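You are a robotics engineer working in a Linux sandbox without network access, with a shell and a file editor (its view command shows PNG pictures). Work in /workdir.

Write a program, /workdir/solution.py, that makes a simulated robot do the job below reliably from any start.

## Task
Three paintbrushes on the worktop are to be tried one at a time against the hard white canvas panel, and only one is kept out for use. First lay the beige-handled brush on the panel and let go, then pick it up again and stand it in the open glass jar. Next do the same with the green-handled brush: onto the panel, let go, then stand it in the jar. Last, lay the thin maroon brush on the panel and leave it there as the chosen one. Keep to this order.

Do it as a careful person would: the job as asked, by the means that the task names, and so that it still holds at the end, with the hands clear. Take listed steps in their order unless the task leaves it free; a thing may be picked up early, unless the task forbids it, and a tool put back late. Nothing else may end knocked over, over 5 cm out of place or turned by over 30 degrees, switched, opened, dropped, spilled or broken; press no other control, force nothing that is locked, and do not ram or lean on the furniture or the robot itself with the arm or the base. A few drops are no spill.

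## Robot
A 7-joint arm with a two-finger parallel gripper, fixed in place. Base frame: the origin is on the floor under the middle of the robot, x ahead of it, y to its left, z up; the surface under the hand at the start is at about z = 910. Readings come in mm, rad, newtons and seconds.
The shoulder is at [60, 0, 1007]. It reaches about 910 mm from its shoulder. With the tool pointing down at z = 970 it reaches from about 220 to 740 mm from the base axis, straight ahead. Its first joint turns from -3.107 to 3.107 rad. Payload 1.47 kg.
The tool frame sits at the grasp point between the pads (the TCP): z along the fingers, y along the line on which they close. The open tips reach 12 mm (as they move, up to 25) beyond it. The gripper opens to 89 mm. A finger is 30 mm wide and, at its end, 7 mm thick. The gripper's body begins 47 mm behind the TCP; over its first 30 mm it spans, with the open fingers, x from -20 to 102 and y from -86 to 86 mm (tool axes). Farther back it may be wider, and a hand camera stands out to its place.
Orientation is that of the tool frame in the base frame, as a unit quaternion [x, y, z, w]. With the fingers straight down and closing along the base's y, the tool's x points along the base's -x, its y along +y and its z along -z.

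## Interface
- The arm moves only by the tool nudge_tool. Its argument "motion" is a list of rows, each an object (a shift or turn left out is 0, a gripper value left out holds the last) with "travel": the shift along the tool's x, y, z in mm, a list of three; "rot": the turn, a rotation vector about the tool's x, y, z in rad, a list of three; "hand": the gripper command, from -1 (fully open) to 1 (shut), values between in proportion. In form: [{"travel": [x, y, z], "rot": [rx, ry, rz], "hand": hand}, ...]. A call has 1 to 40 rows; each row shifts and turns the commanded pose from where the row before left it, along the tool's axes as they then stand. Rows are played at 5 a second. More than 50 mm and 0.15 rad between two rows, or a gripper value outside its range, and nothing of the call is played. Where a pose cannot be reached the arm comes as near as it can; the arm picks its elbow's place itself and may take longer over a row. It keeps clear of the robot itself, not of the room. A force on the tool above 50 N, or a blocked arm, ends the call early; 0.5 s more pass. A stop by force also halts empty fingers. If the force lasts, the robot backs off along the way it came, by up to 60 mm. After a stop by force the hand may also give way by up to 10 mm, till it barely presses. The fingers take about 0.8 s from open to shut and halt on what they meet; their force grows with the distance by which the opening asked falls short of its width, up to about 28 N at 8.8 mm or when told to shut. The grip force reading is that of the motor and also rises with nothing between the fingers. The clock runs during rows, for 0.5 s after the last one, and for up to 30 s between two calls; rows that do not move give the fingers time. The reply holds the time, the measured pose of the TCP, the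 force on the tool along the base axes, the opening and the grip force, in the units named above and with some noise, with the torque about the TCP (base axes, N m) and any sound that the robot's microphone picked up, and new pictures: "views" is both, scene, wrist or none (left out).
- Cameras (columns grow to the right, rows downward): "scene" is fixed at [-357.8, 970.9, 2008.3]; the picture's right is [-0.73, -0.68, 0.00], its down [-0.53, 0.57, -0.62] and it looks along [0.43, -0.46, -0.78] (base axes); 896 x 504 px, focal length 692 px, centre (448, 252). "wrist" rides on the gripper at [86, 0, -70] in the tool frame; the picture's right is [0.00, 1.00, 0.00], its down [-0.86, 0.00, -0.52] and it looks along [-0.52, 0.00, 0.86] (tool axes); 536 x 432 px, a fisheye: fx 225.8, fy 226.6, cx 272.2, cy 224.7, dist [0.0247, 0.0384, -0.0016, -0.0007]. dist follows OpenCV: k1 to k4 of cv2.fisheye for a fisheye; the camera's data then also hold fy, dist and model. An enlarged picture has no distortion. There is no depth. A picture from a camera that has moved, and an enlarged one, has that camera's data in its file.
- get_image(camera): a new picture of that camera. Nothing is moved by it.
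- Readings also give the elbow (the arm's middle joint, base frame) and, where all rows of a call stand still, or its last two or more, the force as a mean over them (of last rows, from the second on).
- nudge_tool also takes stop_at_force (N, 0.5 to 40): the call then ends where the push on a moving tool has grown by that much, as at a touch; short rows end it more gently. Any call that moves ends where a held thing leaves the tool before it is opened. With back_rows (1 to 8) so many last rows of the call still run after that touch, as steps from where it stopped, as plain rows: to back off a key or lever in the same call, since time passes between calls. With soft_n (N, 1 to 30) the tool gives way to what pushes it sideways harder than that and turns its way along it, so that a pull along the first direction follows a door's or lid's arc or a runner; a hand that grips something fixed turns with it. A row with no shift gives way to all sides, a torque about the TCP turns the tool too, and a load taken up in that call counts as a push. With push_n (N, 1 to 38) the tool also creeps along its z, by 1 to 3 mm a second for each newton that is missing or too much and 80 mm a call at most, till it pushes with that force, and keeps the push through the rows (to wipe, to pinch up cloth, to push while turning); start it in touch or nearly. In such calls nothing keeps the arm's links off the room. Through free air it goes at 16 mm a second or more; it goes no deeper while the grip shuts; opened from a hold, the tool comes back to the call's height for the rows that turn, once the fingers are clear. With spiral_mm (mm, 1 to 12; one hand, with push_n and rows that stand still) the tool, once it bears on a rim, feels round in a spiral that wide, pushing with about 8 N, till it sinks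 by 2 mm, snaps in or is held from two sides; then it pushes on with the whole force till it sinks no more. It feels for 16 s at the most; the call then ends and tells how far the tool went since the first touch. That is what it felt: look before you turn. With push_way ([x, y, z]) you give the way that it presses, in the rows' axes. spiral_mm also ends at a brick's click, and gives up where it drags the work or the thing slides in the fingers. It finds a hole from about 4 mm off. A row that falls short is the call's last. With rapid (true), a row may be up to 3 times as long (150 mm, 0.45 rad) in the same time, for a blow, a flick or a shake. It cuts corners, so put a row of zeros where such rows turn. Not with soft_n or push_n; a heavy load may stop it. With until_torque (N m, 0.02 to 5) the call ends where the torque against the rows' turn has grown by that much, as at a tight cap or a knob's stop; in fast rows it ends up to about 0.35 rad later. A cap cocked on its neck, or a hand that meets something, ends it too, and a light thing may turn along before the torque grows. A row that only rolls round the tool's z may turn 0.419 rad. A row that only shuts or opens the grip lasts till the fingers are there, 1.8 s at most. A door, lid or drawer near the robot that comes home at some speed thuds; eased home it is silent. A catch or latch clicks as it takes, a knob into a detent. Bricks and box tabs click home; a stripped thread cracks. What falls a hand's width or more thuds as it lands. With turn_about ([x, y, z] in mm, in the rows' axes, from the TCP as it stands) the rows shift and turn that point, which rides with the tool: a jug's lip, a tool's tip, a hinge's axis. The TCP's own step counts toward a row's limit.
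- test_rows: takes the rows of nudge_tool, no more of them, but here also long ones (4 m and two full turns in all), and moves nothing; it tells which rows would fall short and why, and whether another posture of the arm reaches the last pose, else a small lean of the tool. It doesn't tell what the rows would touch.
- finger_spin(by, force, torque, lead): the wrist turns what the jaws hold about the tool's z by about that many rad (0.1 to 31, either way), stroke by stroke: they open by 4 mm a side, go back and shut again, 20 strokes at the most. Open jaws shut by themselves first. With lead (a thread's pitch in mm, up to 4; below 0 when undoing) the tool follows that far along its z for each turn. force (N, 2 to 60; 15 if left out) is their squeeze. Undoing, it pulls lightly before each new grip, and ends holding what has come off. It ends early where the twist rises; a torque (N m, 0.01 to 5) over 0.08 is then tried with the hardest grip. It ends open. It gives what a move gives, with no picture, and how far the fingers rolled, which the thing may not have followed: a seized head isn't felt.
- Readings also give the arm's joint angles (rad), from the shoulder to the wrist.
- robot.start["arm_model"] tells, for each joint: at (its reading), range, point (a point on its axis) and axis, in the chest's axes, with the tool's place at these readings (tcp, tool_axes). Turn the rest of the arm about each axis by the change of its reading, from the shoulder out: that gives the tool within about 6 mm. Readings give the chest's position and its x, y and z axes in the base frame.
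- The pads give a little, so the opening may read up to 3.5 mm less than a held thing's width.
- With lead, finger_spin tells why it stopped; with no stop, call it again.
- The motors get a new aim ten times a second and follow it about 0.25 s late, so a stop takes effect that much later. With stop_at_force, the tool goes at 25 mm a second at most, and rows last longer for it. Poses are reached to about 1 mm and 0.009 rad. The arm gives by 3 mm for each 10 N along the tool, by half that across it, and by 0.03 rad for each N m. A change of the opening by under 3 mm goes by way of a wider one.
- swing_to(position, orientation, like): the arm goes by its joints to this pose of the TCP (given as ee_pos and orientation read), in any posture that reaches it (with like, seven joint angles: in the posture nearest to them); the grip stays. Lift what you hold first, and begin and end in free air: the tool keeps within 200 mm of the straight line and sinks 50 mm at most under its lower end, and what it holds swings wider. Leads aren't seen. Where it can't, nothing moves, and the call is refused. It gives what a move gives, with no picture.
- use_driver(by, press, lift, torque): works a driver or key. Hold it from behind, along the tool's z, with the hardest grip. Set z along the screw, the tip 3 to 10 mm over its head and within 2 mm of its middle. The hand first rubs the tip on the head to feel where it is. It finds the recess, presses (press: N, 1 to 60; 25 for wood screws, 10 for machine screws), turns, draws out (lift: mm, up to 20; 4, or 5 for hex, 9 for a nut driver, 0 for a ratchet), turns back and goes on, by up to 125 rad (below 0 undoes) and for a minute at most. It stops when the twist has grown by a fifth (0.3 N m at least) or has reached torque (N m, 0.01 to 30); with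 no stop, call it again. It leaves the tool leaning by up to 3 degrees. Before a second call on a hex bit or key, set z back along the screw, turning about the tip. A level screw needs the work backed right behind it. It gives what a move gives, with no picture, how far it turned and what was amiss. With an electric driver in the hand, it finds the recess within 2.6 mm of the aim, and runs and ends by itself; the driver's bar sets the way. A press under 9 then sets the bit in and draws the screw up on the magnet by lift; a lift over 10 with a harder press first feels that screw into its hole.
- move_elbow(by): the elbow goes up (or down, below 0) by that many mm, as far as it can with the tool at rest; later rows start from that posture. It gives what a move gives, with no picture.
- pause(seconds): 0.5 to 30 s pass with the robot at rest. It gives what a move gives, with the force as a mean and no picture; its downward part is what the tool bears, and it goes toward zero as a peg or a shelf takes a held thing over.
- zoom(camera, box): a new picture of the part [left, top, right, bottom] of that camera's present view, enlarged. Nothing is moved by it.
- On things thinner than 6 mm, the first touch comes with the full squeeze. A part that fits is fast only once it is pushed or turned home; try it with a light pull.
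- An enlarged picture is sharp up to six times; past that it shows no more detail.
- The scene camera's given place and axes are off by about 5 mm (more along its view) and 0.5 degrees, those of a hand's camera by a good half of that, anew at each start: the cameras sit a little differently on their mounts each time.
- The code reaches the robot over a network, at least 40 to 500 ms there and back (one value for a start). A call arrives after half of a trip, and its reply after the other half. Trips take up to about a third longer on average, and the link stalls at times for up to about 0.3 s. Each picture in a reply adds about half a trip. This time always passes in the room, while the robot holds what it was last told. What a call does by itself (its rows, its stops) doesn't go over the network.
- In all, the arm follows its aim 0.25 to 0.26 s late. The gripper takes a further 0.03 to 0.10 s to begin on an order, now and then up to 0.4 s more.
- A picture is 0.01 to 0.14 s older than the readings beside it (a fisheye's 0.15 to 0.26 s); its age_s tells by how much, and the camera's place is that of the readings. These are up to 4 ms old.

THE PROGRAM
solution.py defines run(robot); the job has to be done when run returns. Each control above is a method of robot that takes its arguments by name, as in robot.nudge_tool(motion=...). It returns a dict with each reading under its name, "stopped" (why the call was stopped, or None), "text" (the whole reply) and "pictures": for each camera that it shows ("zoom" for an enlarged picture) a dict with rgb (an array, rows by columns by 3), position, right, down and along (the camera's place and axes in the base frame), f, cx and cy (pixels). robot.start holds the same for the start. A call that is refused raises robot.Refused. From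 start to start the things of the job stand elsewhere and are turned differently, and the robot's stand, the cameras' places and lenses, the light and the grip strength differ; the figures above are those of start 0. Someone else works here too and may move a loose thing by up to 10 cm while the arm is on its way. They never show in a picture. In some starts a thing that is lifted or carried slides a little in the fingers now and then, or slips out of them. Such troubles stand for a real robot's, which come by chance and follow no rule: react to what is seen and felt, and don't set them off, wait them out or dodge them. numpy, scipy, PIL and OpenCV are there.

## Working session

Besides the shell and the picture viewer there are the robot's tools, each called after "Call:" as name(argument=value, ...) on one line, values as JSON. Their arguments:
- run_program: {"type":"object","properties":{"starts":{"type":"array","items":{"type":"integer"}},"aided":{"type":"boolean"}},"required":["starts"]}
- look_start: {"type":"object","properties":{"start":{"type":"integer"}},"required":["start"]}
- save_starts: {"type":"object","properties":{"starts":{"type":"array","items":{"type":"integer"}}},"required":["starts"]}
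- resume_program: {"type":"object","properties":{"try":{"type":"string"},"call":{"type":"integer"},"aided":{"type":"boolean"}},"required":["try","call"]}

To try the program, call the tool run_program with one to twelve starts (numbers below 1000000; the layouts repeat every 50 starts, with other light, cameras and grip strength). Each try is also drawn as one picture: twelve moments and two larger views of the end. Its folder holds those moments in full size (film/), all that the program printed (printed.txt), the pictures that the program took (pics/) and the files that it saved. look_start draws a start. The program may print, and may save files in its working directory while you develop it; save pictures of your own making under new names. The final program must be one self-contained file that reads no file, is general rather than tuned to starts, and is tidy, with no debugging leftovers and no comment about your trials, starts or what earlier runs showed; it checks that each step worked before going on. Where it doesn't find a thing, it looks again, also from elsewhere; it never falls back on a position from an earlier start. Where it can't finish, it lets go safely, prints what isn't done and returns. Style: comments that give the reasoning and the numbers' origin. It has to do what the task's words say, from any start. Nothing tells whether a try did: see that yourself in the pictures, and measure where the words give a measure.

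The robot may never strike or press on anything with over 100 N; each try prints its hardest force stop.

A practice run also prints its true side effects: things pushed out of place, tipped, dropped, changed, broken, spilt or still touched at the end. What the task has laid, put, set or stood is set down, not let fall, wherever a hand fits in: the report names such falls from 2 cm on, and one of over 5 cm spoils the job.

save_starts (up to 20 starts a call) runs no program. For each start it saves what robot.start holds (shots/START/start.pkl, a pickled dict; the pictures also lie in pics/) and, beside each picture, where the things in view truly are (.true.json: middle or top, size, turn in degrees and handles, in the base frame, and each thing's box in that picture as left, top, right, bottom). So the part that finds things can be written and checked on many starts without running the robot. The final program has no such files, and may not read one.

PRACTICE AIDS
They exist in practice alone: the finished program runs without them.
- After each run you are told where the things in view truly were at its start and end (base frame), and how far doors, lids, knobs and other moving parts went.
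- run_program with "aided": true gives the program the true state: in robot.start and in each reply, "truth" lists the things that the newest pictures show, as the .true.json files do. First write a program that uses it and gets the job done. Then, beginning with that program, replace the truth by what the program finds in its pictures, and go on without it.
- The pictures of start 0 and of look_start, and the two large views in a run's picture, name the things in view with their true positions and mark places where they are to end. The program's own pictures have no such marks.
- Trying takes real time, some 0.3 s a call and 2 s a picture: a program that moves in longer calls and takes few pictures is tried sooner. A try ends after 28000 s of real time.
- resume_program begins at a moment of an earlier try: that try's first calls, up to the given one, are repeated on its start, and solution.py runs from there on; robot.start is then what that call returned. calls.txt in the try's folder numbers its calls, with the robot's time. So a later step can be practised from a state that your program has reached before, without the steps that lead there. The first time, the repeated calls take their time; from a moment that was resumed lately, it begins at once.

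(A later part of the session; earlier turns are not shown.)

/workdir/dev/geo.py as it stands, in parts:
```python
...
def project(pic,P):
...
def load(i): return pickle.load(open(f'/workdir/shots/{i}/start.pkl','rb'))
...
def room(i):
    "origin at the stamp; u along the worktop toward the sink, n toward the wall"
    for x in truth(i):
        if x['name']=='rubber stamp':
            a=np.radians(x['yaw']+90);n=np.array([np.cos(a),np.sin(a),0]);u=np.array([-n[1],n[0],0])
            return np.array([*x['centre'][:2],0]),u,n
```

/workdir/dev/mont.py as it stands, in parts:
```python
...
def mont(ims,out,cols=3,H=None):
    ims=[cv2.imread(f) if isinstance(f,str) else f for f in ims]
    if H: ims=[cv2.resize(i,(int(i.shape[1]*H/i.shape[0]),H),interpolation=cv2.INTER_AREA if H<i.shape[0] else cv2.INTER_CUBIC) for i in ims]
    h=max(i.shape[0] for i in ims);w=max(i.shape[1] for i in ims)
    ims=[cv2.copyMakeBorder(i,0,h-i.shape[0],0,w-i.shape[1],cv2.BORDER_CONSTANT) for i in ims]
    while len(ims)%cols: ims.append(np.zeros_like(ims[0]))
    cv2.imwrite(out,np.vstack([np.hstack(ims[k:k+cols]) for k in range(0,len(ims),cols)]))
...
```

View /workdir/dev/m.png

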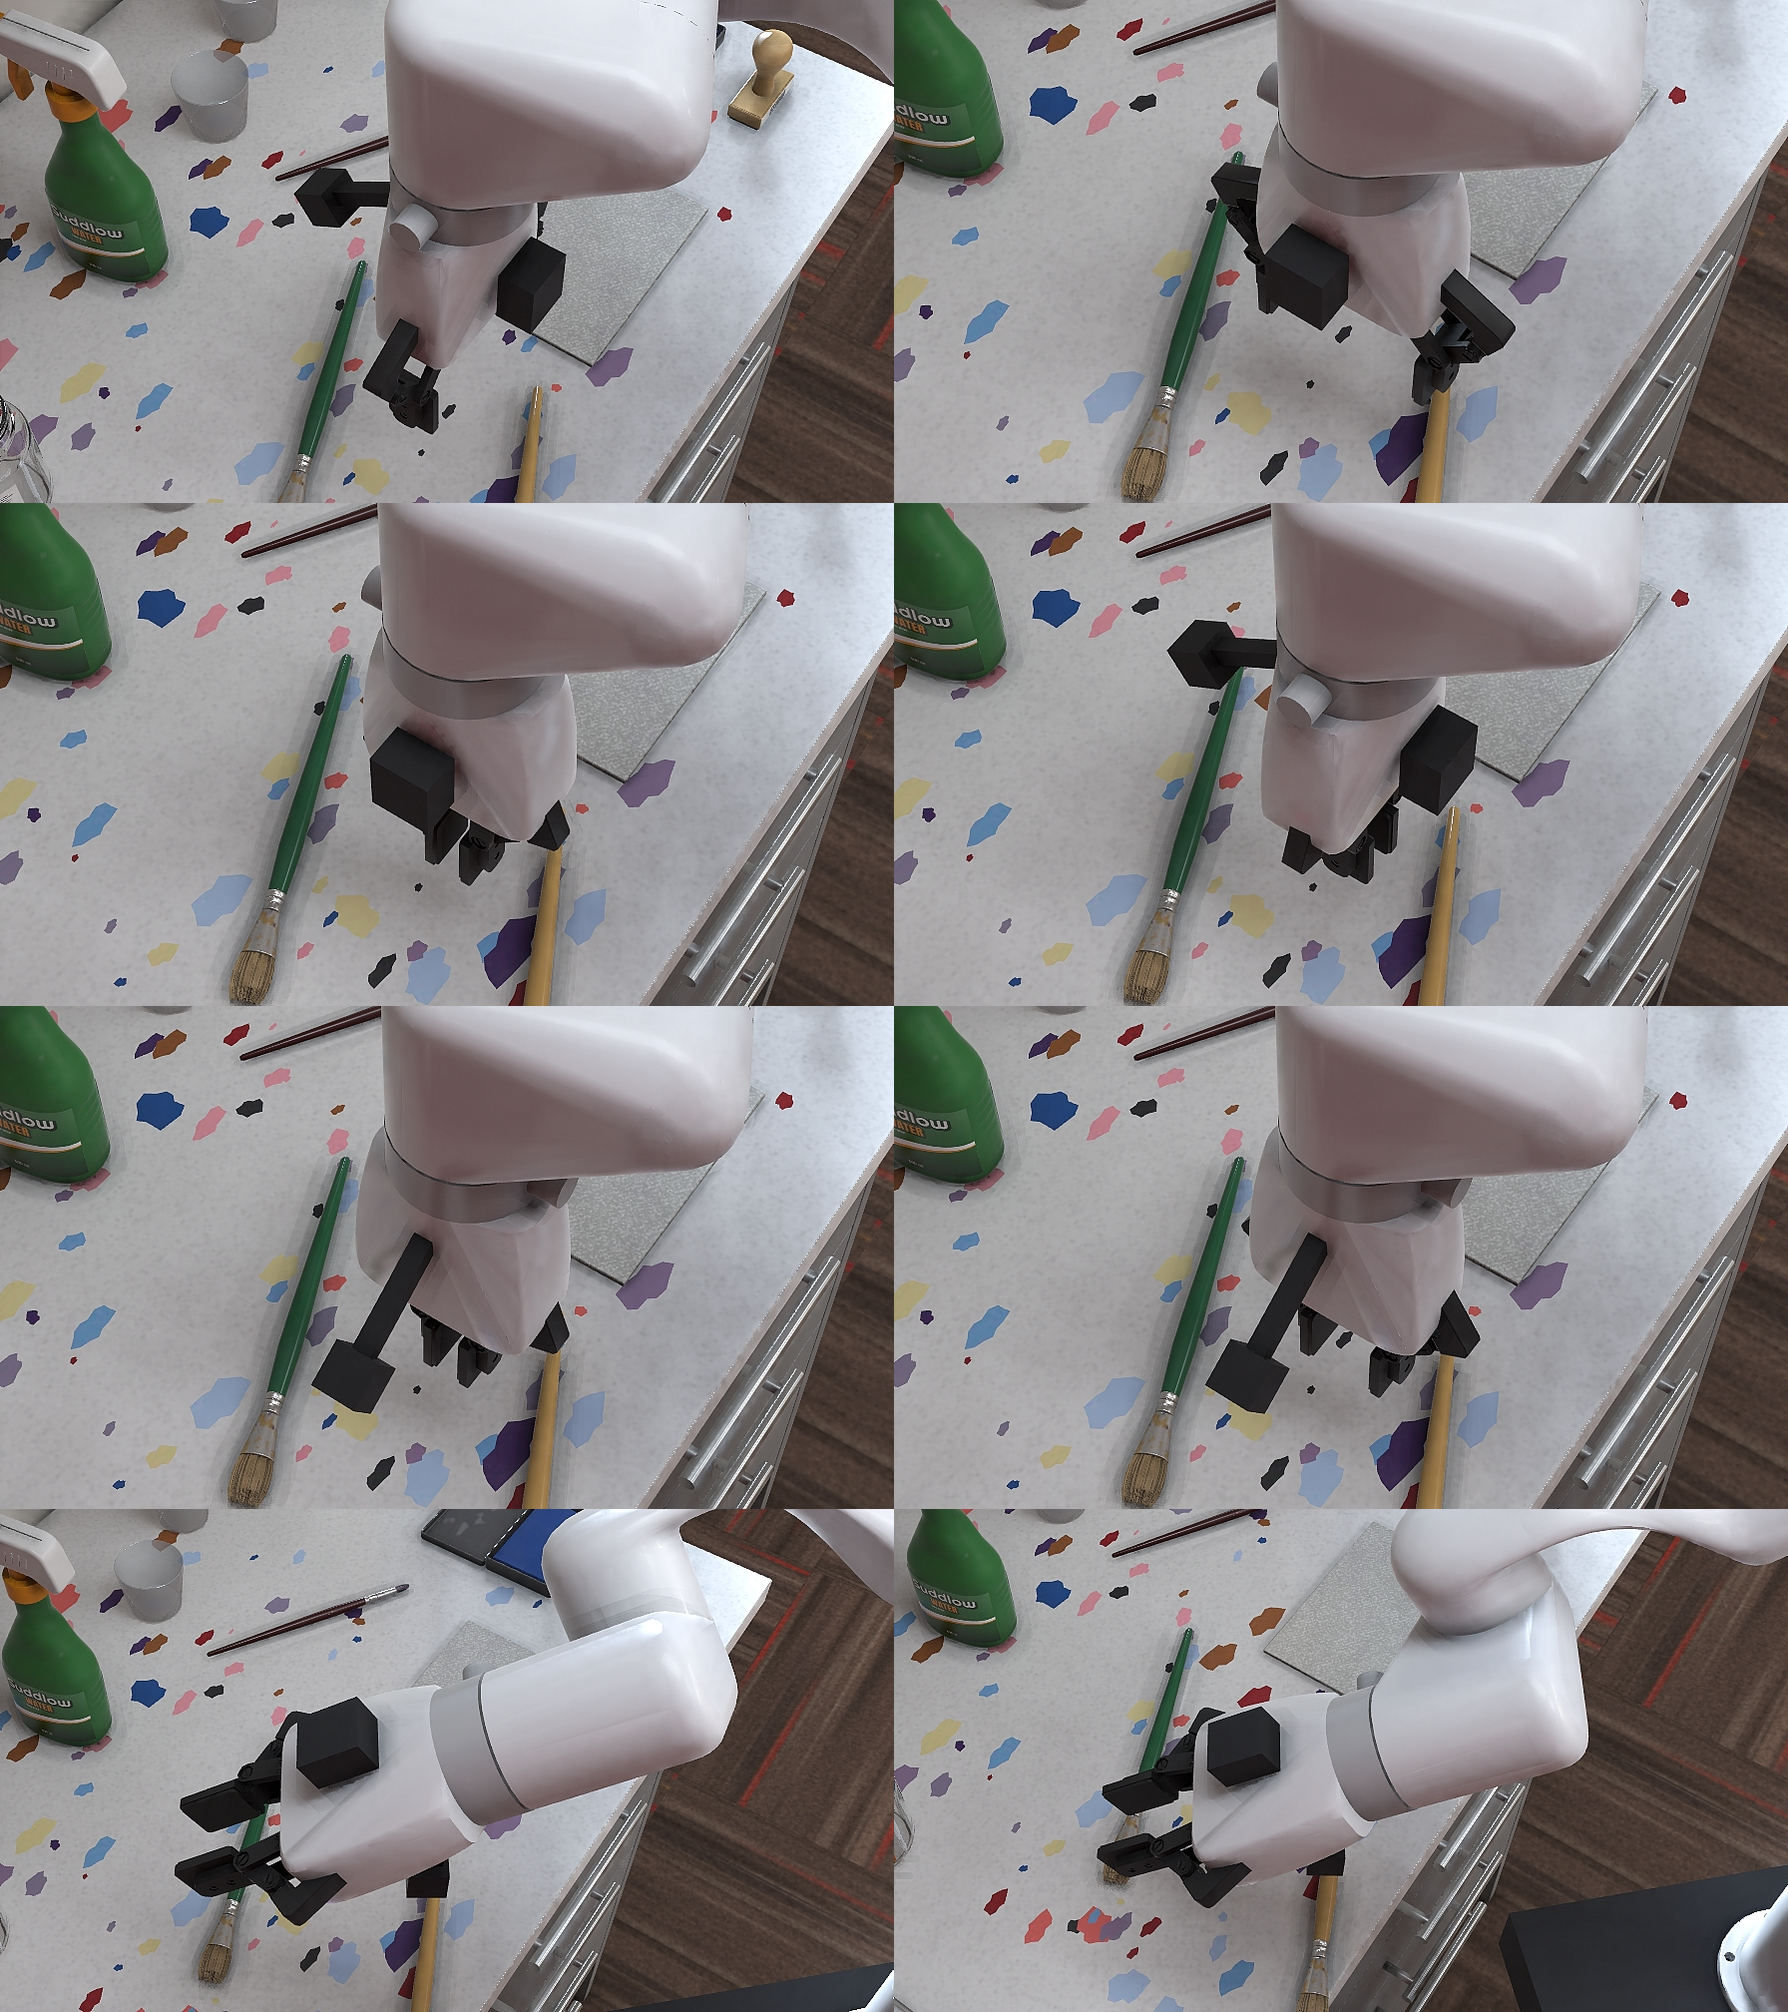

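```bash
cd /workdir; cat > dev/kin.py <<'E'
import numpy as np
from scipy.spatial.transform import Rotation as Rot
class Kin:
    def __init__(s,start):
        m=start['arm_model'];s.q0=np.array(m['at']);s.lim=np.array(m['range'])
        s.ax=np.array(m['axis'],float);s.ax/=np.linalg.norm(s.ax,axis=1)[:,None]
        c=np.array(start['chest position']);s.pt=np.array(m['point'])+c
        s.tcp=np.array(m['tcp'])+c;s.R0=np.array(m['tool_axes']).T
        s.K=np.array([np.cross(np.eye(3),a) for a in s.ax])
    def fk(s,q):
        q=np.atleast_2d(q);R=np.tile(np.eye(3),(len(q),1,1));t=np.zeros((len(q),3));A=[];P=[]
        for i in range(7):
            A.append(R@s.ax[i]);P.append(R@s.pt[i]+t)
            d=(q[:,i]-s.q0[i])[:,None,None]
            R=R@(np.eye(3)+np.sin(d)*s.K[i]+(1-np.cos(d))*(s.K[i]@s.K[i]))
            t=P[-1]-R@s.pt[i]
        return R@s.tcp+t,R@s.R0,np.stack(P,1),np.stack(A,1)
E
cat > dev/t3.py <<'E'
import sys;sys.path.insert(0,'dev')
from geo import *;from kin import *;from mont import mont
st=load(1);K=Kin(st);log=pickle.load(open('runs/004_start1/log.pkl','rb'))
for r in log:
    if 'ee_pos' in r and r['tag'][:2] in('sw','go'):
        p,R,P,A=K.fk(r['joint angles']);print(np.round(p[0]-r['ee_pos'],1),np.round(Rot.from_matrix(R[0].T@Rot.from_quat(r['orientation']).as_matrix()).as_rotvec(),3),np.round(P[0,3]-r['elbow'],1))
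def hand(o):
    h=o/2;S=[]
    for sg in(1,-1):
        for x in(-9,0,9):
            for z in(18,8,-2): S.append((x,sg*(h+3),z,6.5))
        S+=[(x,sg*(h+9),-16,11) for x in(-6,6)]+[(0,sg*(h+18),-34,17),(0,sg*(h*0.6+40),-62,17)]
        S+=[(0,sg*30,-66,25),(0,sg*22,-95,36),(0,sg*16,-125,40)]
    S+=[(0,0,-68,25),(0,0,-160,44),(0,45,-160,14),(0,-45,-160,14),(-45,0,-95,30),(91,0,-78,19),(68,0,-92,12),(48,0,-108,12)]
    return np.array(S,float)
def arm(P,A):
    u=lambda v:v/np.linalg.norm(v)
    S=[]
    def cap(a,b,r,n): S.extend([(*(a+(b-a)*t),r) for t in np.linspace(0,1,n)])
    cap(P[1],P[2],62,4)
    cap(P[3]-45*A[3],P[3]+70*A[3],58,3)
    w=P[4];f=A[4]
    cap(w-250*f,w-130*f,48,3)
    cap(w-100*f-25*A[5],w-55*A[5],45,3)
    cap(w-300*f+60*A[3],w-250*f+10*A[3],50,2)
    top=P[6]-97*A[6]
    cap(w,top,48,3);cap(w,P[6]-30*A[6],46,3);cap(top,P[6]-30*A[6],46,3)
    return np.array(S)
def draw(pic,state):
    im=pic['rgb'][:,:,::-1].copy()
    p=np.array(state['ee_pos']);R=Rot.from_quat(state['orientation']).as_matrix();_,_,P,A=K.fk(state['joint angles'])
    H=hand(state['opening']);S=np.vstack([np.c_[p+H[:,:3]@R.T,H[:,3]],arm(P[0],A[0])])
    m=np.zeros(im.shape[:2],np.uint8)
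    for s in S:
        uv=project(pic,s[:3]);d=(s[:3]-pic['position'])@pic['along']
        if np.isfinite(uv).all(): cv2.circle(m,tuple(np.int32(uv)),int(s[3]*pic['f']/d),255,-1)
    cs,_=cv2.findContours(m,cv2.RETR_LIST,cv2.CHAIN_APPROX_NONE);cv2.drawContours(im,cs,-1,(0,0,255),1)
    return im
ims=[draw(r['pictures']['zoom'],r['state']) for r in log if r['tag']=='zoom']
ims=[ims[k] for k in(1,3,5,6,7)]
for i in(5,9,11):
    st=load(i);K=Kin(st);ims.append(draw(st['pictures']['scene'],st))
mont(ims,'dev/m.png',2)
E
python3 dev/t3.py
```

```text
[-0.4  0.1  0.6] [-0.001 -0.001 -0.001] [-0.9 -1.1  1.2]
[-0.2  0.1 -0.2] [-0.001  0.001  0.001] [-0.  -1.3  1.3]
[ 0.5 -0.6  0.3] [-0.002  0.    -0.002] [3.5 1.2 1.6]
[ 0.5 -0.1 -0.6] [ 0.001  0.002 -0.001] [ 0.7 -1.1 -1. ]
[-0.6 -0.2 -0.3] [-0.001 -0.002  0.004] [ 2.2  2.8 -1.4]
[0.  0.  0.3] [ 0.    -0.003  0.001] [ 0.2 -0.1  0.1]
[ 0.5 -0.4  0.1] [-0.    -0.001 -0.001] [1.8 0.7 1.8]
[ 0.5 -0.4  0.1] [-0.    -0.001 -0.001] [1.8 0.7 1.8]
[ 0.2  0.  -0.4] [-0.     0.001 -0.002] [ 0.6 -1.3 -2.8]
[0.6 0.2 0.7] [-0.     0.002  0.   ] [ 1.  -0.3  0.9]
```

View /workdir/dev/m.png

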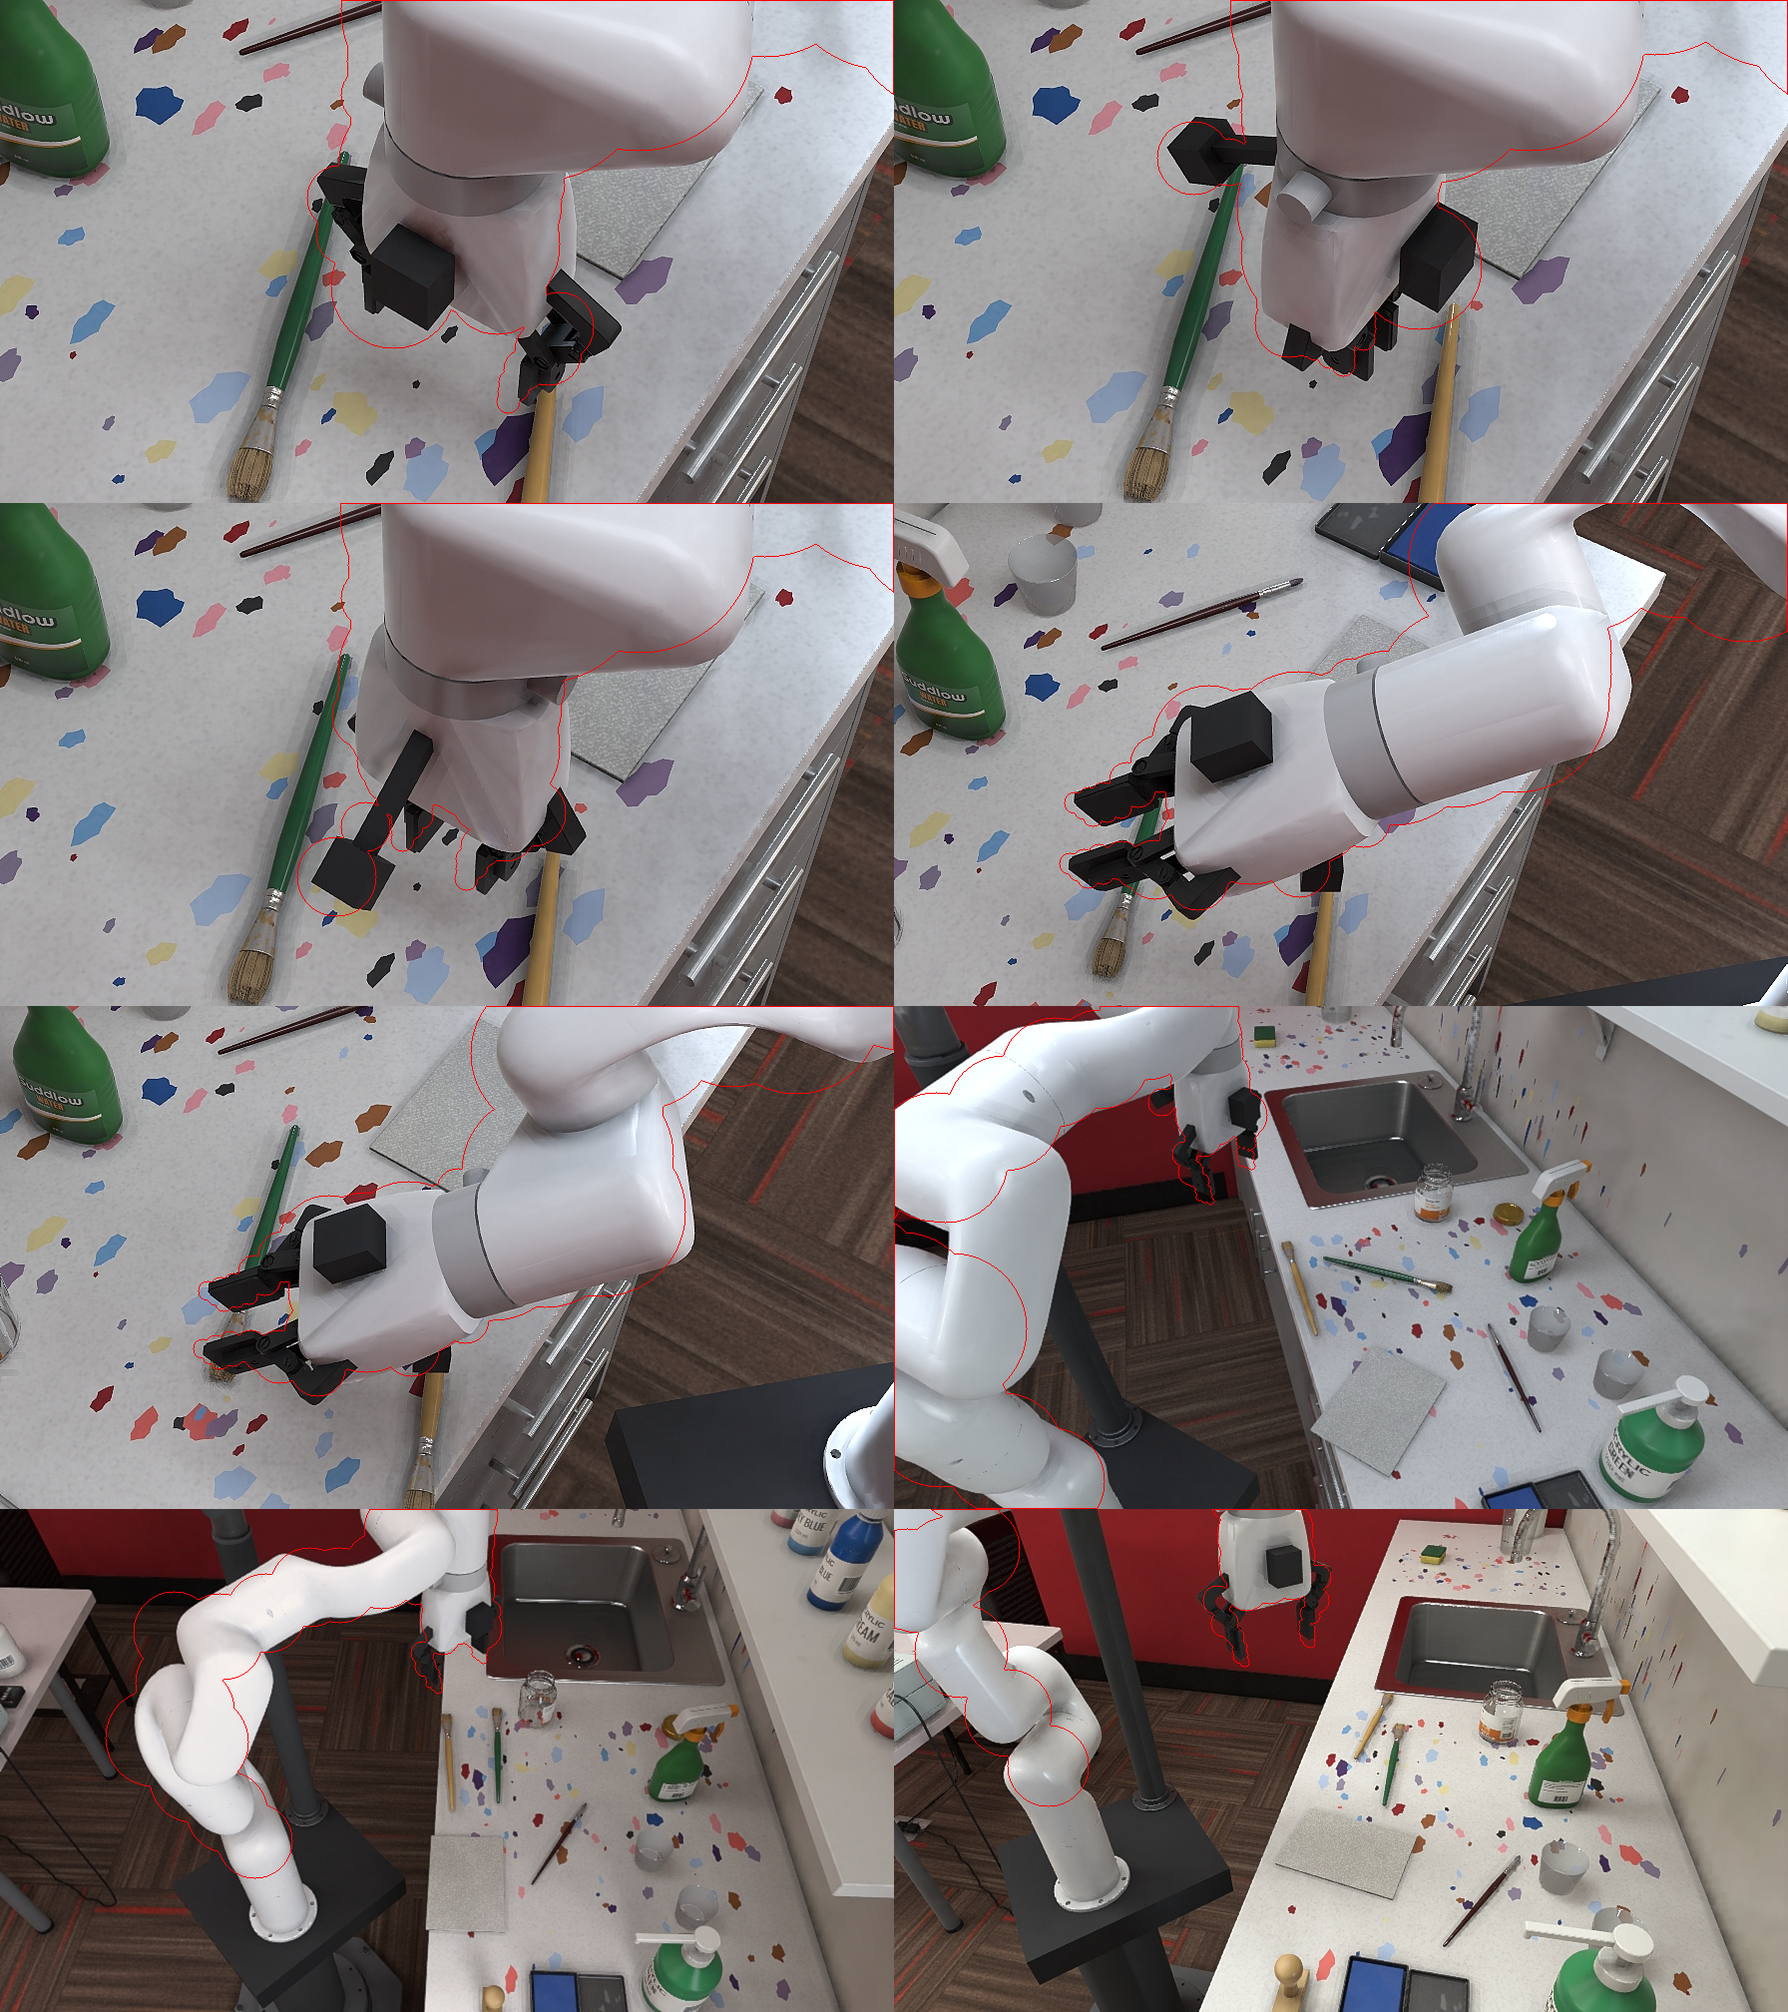

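```bash
cd /workdir; cat > dev/t4.py <<'E'
import sys;sys.path.insert(0,'dev')
from geo import *;from mont import mont
ims=[]
for i in range(20):
    d=load(i);p=d['pictures']['wrist']
    im=p['rgb'][:,:,::-1].copy();cv2.putText(im,str(i),(10,30),0,1,(0,255,255),2);ims.append(im)
mont(ims,'dev/m.png',5,H=290)
E
python3 dev/t4.py
```

```text
(no output)
```

View /workdir/dev/m.png

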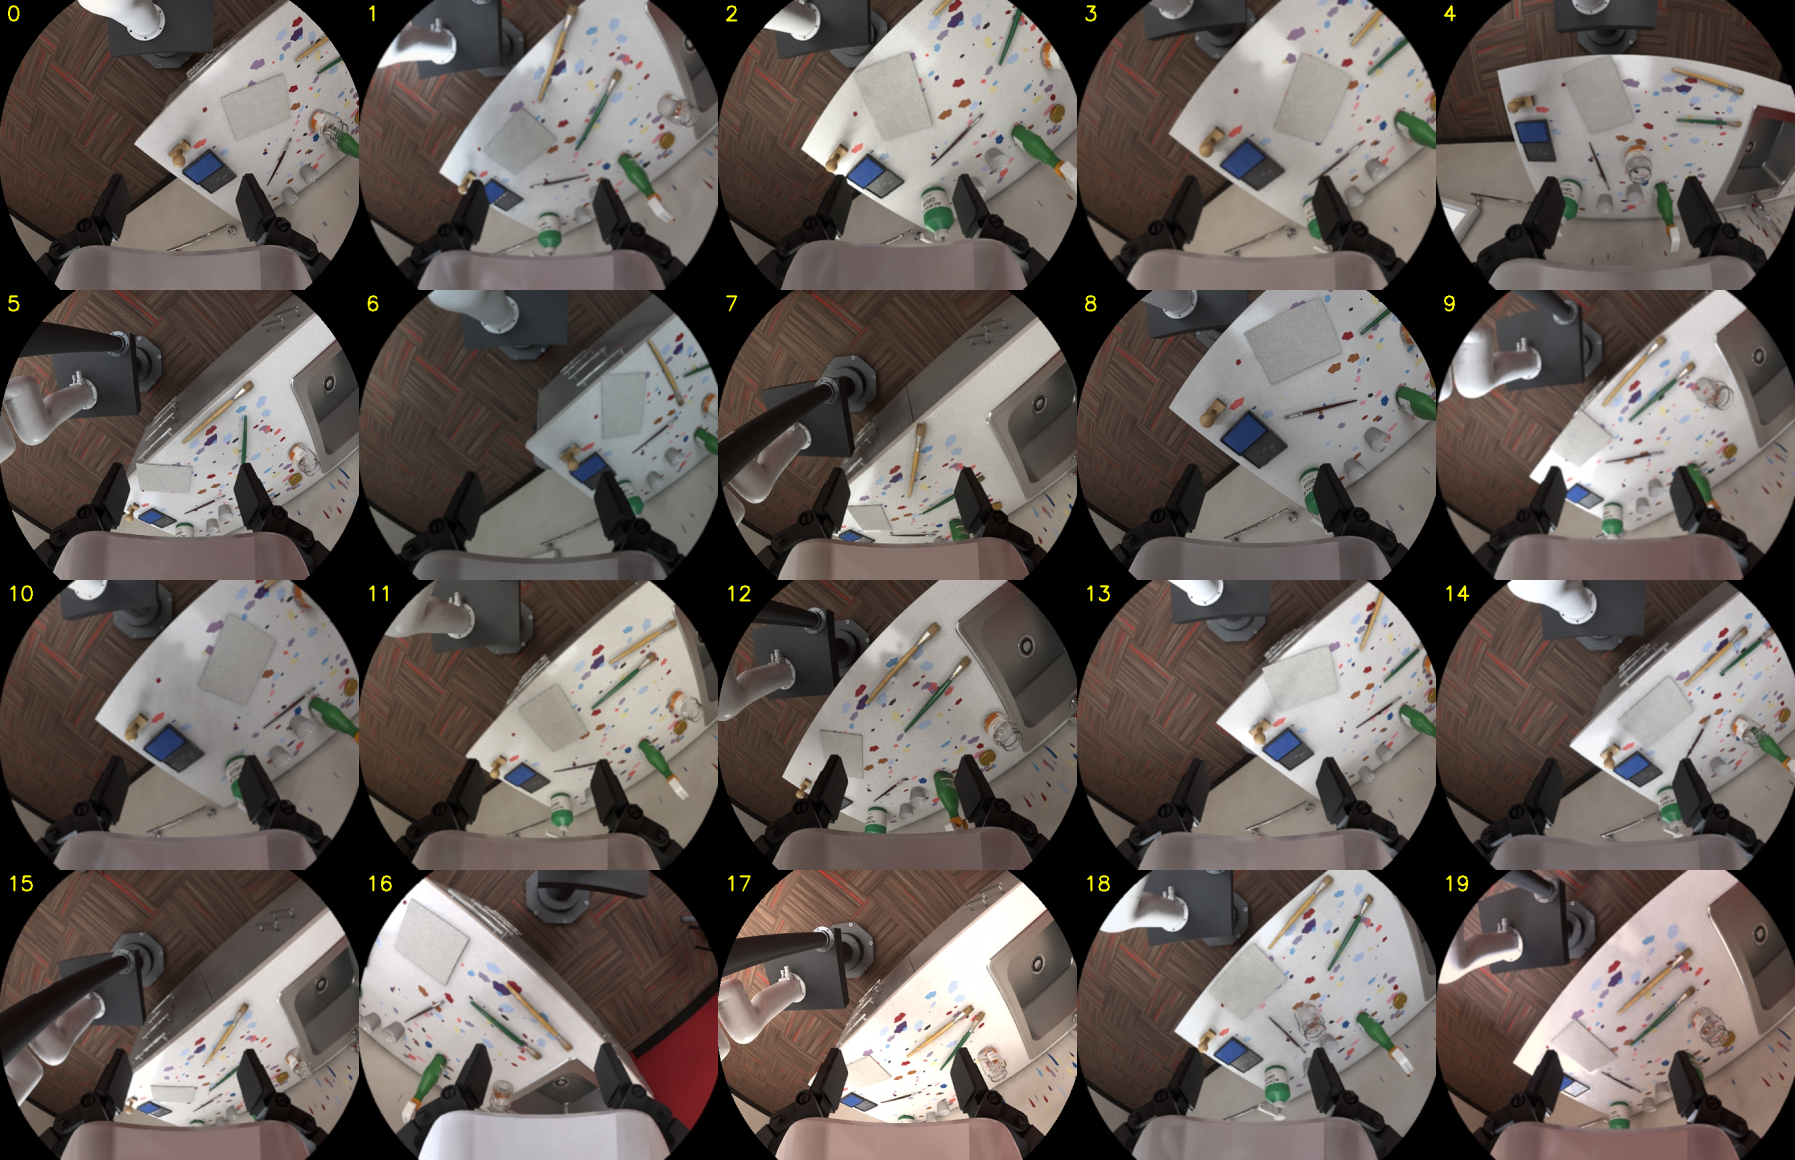

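```bash
cd /workdir; cat > dev/t5.py <<'E'
import sys;sys.path.insert(0,'dev')
from geo import *;from kin import *
for i in range(20):
    d=load(i);p=d['pictures']['wrist'];R=Rot.from_quat(d['orientation']).as_matrix()
    print(i,np.round(R.T@(p['position']-d['ee_pos'])),np.round(R.T@p['along'],2),np.round(R.T@p['right'],2),p['f'],p['cx'],p['cy'],p['rgb'].shape,p.get('model'),d['pictures']['scene']['rgb'].shape,d['opening'],np.round(d['joint angles'],1))
E
python3 dev/t5.py
```

```text
0 [ 87.  -0. -69.] [-0.52 -0.    0.86] [-0.  1.  0.] 225.8 272.2 224.7 (432, 536, 3) fisheye (504, 896, 3) 88.7 [ 1.1 -0.7 -0.3  1.9 -0.2  1.9 -2.4]
1 [ 87.   0. -69.] [-0.52  0.    0.86] [-0.  1. -0.] 225.8 272.2 224.7 (432, 536, 3) fisheye (504, 896, 3) 88.8 [ 1.1 -0.1  0.   1.5  0.   1.8 -2.1]
2 [ 86.  -1. -69.] [-0.52  0.    0.86] [-0.  1. -0.] 225.8 272.2 224.7 (432, 536, 3) fisheye (504, 896, 3) 89.1 [ 0.8 -0.1  0.   1.6  0.   1.7 -2.3]
3 [ 85.  -0. -69.] [-0.52 -0.    0.86] [-0.  1.  0.] 225.8 272.2 224.7 (432, 536, 3) fisheye (504, 896, 3) 89.0 [ 0.7 -0.2 -0.   1.6 -0.   1.7 -2.5]
4 [ 87.  -0. -69.] [-0.52 -0.    0.86] [0. 1. 0.] 225.8 272.2 224.7 (432, 536, 3) fisheye (504, 896, 3) 88.9 [ 1.5 -0.5 -0.8  1.5 -0.4  2.  -2.4]
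5 [ 85.   0. -68.] [-0.52 -0.    0.86] [-0.  1.  0.] 225.8 272.2 224.7 (432, 536, 3) fisheye (504, 896, 3) 88.6 [ 1.6 -0.2  0.   1.6  0.   1.8 -1.5]
6 [ 85.  -0. -68.] [-0.52  0.    0.86] [-0.  1. -0.] 225.8 272.2 224.7 (432, 536, 3) fisheye (504, 896, 3) 88.8 [ 1.1 -0.6 -0.3  1.9 -0.2  1.9 -2.4]
7 [ 86.  -1. -68.] [-0.52 -0.    0.86] [-0.  1.  0.] 225.8 272.2 224.7 (432, 536, 3) fisheye (504, 896, 3) 88.7 [ 1.9 -0.1  0.   1.7  0.   1.6 -1.2]
8 [ 86.   1. -69.] [-0.52  0.    0.86] [ 0.  1. -0.] 225.8 272.2 224.7 (432, 536, 3) fisheye (504, 896, 3) 88.6 [ 0.7 -0.2 -0.   1.7 -0.   1.7 -2.4]
9 [ 86.   1. -69.] [-0.52  0.    0.86] [-0.  1. -0.] 225.8 272.2 224.7 (432, 536, 3) fisheye (504, 896, 3) 88.8 [ 1.3 -0.2  0.   1.5  0.   1.9 -1.8]
10 [ 86.  -0. -69.] [-0.52 -0.    0.86] [0. 1. 0.] 225.8 272.2 224.7 (432, 536, 3) fisheye (504, 896, 3) 88.8 [ 0.7 -0.   0.   1.4  0.   1.7 -2.4]
11 [ 87.  -0. -69.] [-0.52  0.    0.86] [-0.  1. -0.] 225.8 272.2 224.7 (432, 536, 3) fisheye (504, 896, 3) 88.7 [ 0.9 -0.3  0.   1.6  0.   1.8 -2.2]
12 [ 86.   0. -69.] [-0.52 -0.    0.86] [-0.  1.  0.] 225.8 272.2 224.7 (432, 536, 3) fisheye (504, 896, 3) 88.8 [ 1.5 -0.   0.   1.4  0.   1.7 -1.6]
13 [ 87.  -1. -68.] [-0.52 -0.    0.86] [-0.  1.  0.] 225.8 272.2 224.7 (432, 536, 3) fisheye (504, 896, 3) 88.7 [ 1.3 -0.3 -0.5  1.6 -0.2  1.9 -2.4]
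14 [ 86.   0. -69.] [-0.52  0.    0.86] [ 0.  1. -0.] 225.8 272.2 224.7 (432, 536, 3) fisheye (504, 896, 3) 88.9 [ 1.  -0.6 -0.3  1.8 -0.2  1.9 -2.4]
15 [ 87.   0. -69.] [-0.52  0.    0.86] [ 0.  1. -0.] 225.8 272.2 224.7 (432, 536, 3) fisheye (504, 896, 3) 89.0 [ 1.9 -0.2  0.   1.6  0.   1.7 -1.2]
16 [ 87.  -0. -69.] [-0.52  0.    0.86] [ 0.  1. -0.] 225.8 272.2 224.7 (432, 536, 3) fisheye (504, 896, 3) 88.8 [-1.7 -0.7  0.9  1.8  0.5  1.8  2.3]
17 [ 87.  -0. -69.] [-0.52  0.    0.86] [0. 1. 0.] 225.8 272.2 224.7 (432, 536, 3) fisheye (504, 896, 3) 89.0 [ 1.7 -0.1  0.   1.5  0.   1.7 -1.4]
18 [ 86.  -0. -69.] [-0.52 -0.    0.86] [-0.  1.  0.] 225.8 272.2 224.7 (432, 536, 3) fisheye (504, 896, 3) 88.7 [ 1.  -0.2  0.   1.5  0.   1.8 -2.1]
19 [ 86.  -0. -69.] [-0.52 -0.    0.86] [-0.  1. -0.] 225.8 272.2 224.7 (432, 536, 3) fisheye (504, 896, 3) 88.8 [ 1.3 -0.1  0.   1.5  0.   1.7 -1.8]
```

```bash
mkdir -p /workdir/dev/parts; cd /workdir; cat > dev/collect.py <<'E'
import numpy as np, cv2, pickle
from scipy.spatial.transform import Rotation as Rot
TOP=910.
def project(pic,P):
    d=np.asarray(P,float)-pic['position']
    x,y,z=d@pic['right'],d@pic['down'],d@pic['along']
    if pic.get('model')=='fisheye':
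        r=np.hypot(x,y)+1e-9;t=np.arctan2(r,z);k=pic['dist'];t2=t*t
        s=t*(1+t2*(k[0]+t2*(k[1]+t2*(k[2]+t2*k[3]))))/r
        s=np.where(t<1.1,s,np.nan)
        return np.stack([pic['cx']+pic['f']*s*x,pic['cy']+pic['fy']*s*y],-1)
    z=np.where(z>1,z,np.nan)
    return np.stack([pic['cx']+pic['f']*x/z,pic['cy']+pic['f']*y/z],-1)
def front_edge(pics):
    ang=np.radians(np.arange(-180,180,1.));d=np.arange(150,560,4.);t=np.arange(-500,501,20.)
    n=np.stack([np.cos(ang),np.sin(ang),0*ang],-1);u=np.stack([-np.sin(ang),np.cos(ang),0*ang],-1)
    P=n[:,None,None]*d[None,:,None,None]+u[:,None,None]*t[None,None,:,None]+[0,0,TOP]
    tot=0
    for p in pics:
        g=p['rgb'].min(2).astype(np.float32);g=np.clip(g/np.percentile(g,85),0,1)
        uv=np.nan_to_num(project(p,P),nan=-9).astype(np.float32).reshape(-1,len(t),2)
        uv=uv.reshape(len(ang),-1,2)
        s=cv2.remap(g,uv[...,0],uv[...,1],cv2.INTER_LINEAR,borderValue=np.nan).reshape(P.shape[:3])
        tot=tot+np.nansum(s[:,4:]-s[:,:-4],2)
    a,k=np.unravel_index(np.argmax(tot),tot.shape)
    return n[a],u[a],d[k+2]
def run(robot):
    st=robot.start;S={'r':st};views=[]
    def keep(tag,r,cam):
        views.append((tag,{k:v for k,v in S['r'].items() if k not in('pictures','text')},r['pictures'][cam],r.get('truth')))
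    keep('start_scene',st,'scene');keep('start_fish',st,'wrist')
    n,u,e=front_edge([st['pictures']['scene'],st['pictures']['wrist']])
    print(n,e)
    BOX=[104,56,440,392]
    keep('start_zoom',robot.zoom(camera='wrist',box=BOX),'zoom')
    def swing(p,R):
        az=np.arctan2(p[1],p[0]-60)
        try: S['r']=robot.swing_to(position=list(map(float,p)),orientation=Rot.from_matrix(R).as_quat().tolist(),like=[az,0,0,1.5,0,1.0,0]);print(S['r']['joint angles'],S['r']['stopped']);return True
        except robot.Refused as x: print('refused',x)
    def frame(az,tilt):
        return Rot.from_euler('z',az).as_matrix()@np.diag([1.,-1,-1])@Rot.from_euler('y',tilt,degrees=True).as_matrix()
    a0=np.arctan2(n[1],n[0]);Z=np.array([0,0,1.])
    S['r']=robot.nudge_tool(motion=[{'travel':[0,0,-max(0,1200-st['ee_pos'][2])/3]}]*3)
    for k,(t,dep,yaw,tilt) in enumerate(((-130,240,-0.3,22),(40,250,0,22),(200,250,0.2,22),(360,230,0.5,22))):
        if swing(n*(e+dep)+u*t+Z*1185,frame(a0+yaw,tilt)):
            keep('fish',robot.get_image(camera='wrist'),'wrist')
            keep('zoom',robot.zoom(camera='wrist',box=[104,36,440,372]),'zoom')
    swing(n*(e-40)+u*100+Z*1250,frame(a0,20))
    keep('scene',robot.get_image(camera='scene'),'scene')
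    c=st['pictures']['scene']
    uv=project(c,[n*(e+a)+u*b+Z*z for a in(0,560) for b in(-150,450) for z in (910,1010)])
    lo=np.maximum(uv.min(0),0);hi=np.minimum(uv.max(0),[896,504])
    keep('scene_zoom',robot.zoom(camera='scene',box=[*map(float,lo),*map(float,hi)]),'zoom')
    pickle.dump(dict(views=views,n=n,u=u,e=e,model=st['arm_model']),open('views.pkl','wb'))
E
cat > dev/t6.py <<'E'
import sys;sys.path.insert(0,'dev')
from geo import *
import collect,time
for i in range(20):
    d=load(i);t=time.time();n,u,e=collect.front_edge([d['pictures']['scene'],d['pictures']['wrist']]);r=room(i)
    print(i,np.degrees(np.arctan2(n[1],n[0])).round(),e,None if r is None else (r[0]@r[2]-100).round(),round(time.time()-t,2))
E
python3 dev/t6.py
```

```text
0 46.0 286.0 278.0 0.37
1 45.0 322.0 328.0 0.19
2 45.0 326.0 329.0 0.19
3 45.0 330.0 329.0 0.18
4 0.0 274.0 278.0 0.17
5 45.0 370.0 None 0.18
6 45.0 366.0 378.0 0.17
7 45.0 274.0 None 0.19
8 47.0 270.0 278.0 0.17
9 45.0 322.0 None 0.18
10 45.0 378.0 378.0 0.28
11 45.0 370.0 378.0 0.18
12 45.0 274.0 None 0.18
13 45.0 374.0 378.0 0.18
14 45.0 322.0 328.0 0.18
15 45.0 322.0 None 0.19
16 -45.0 378.0 None 0.18
17 45.0 326.0 None 0.18
18 45.0 322.0 329.0 0.18
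19 45.0 326.0 None 0.18
```

```bash
cd /workdir; cp dev/collect.py solution.py
```

```text
(no output)
```

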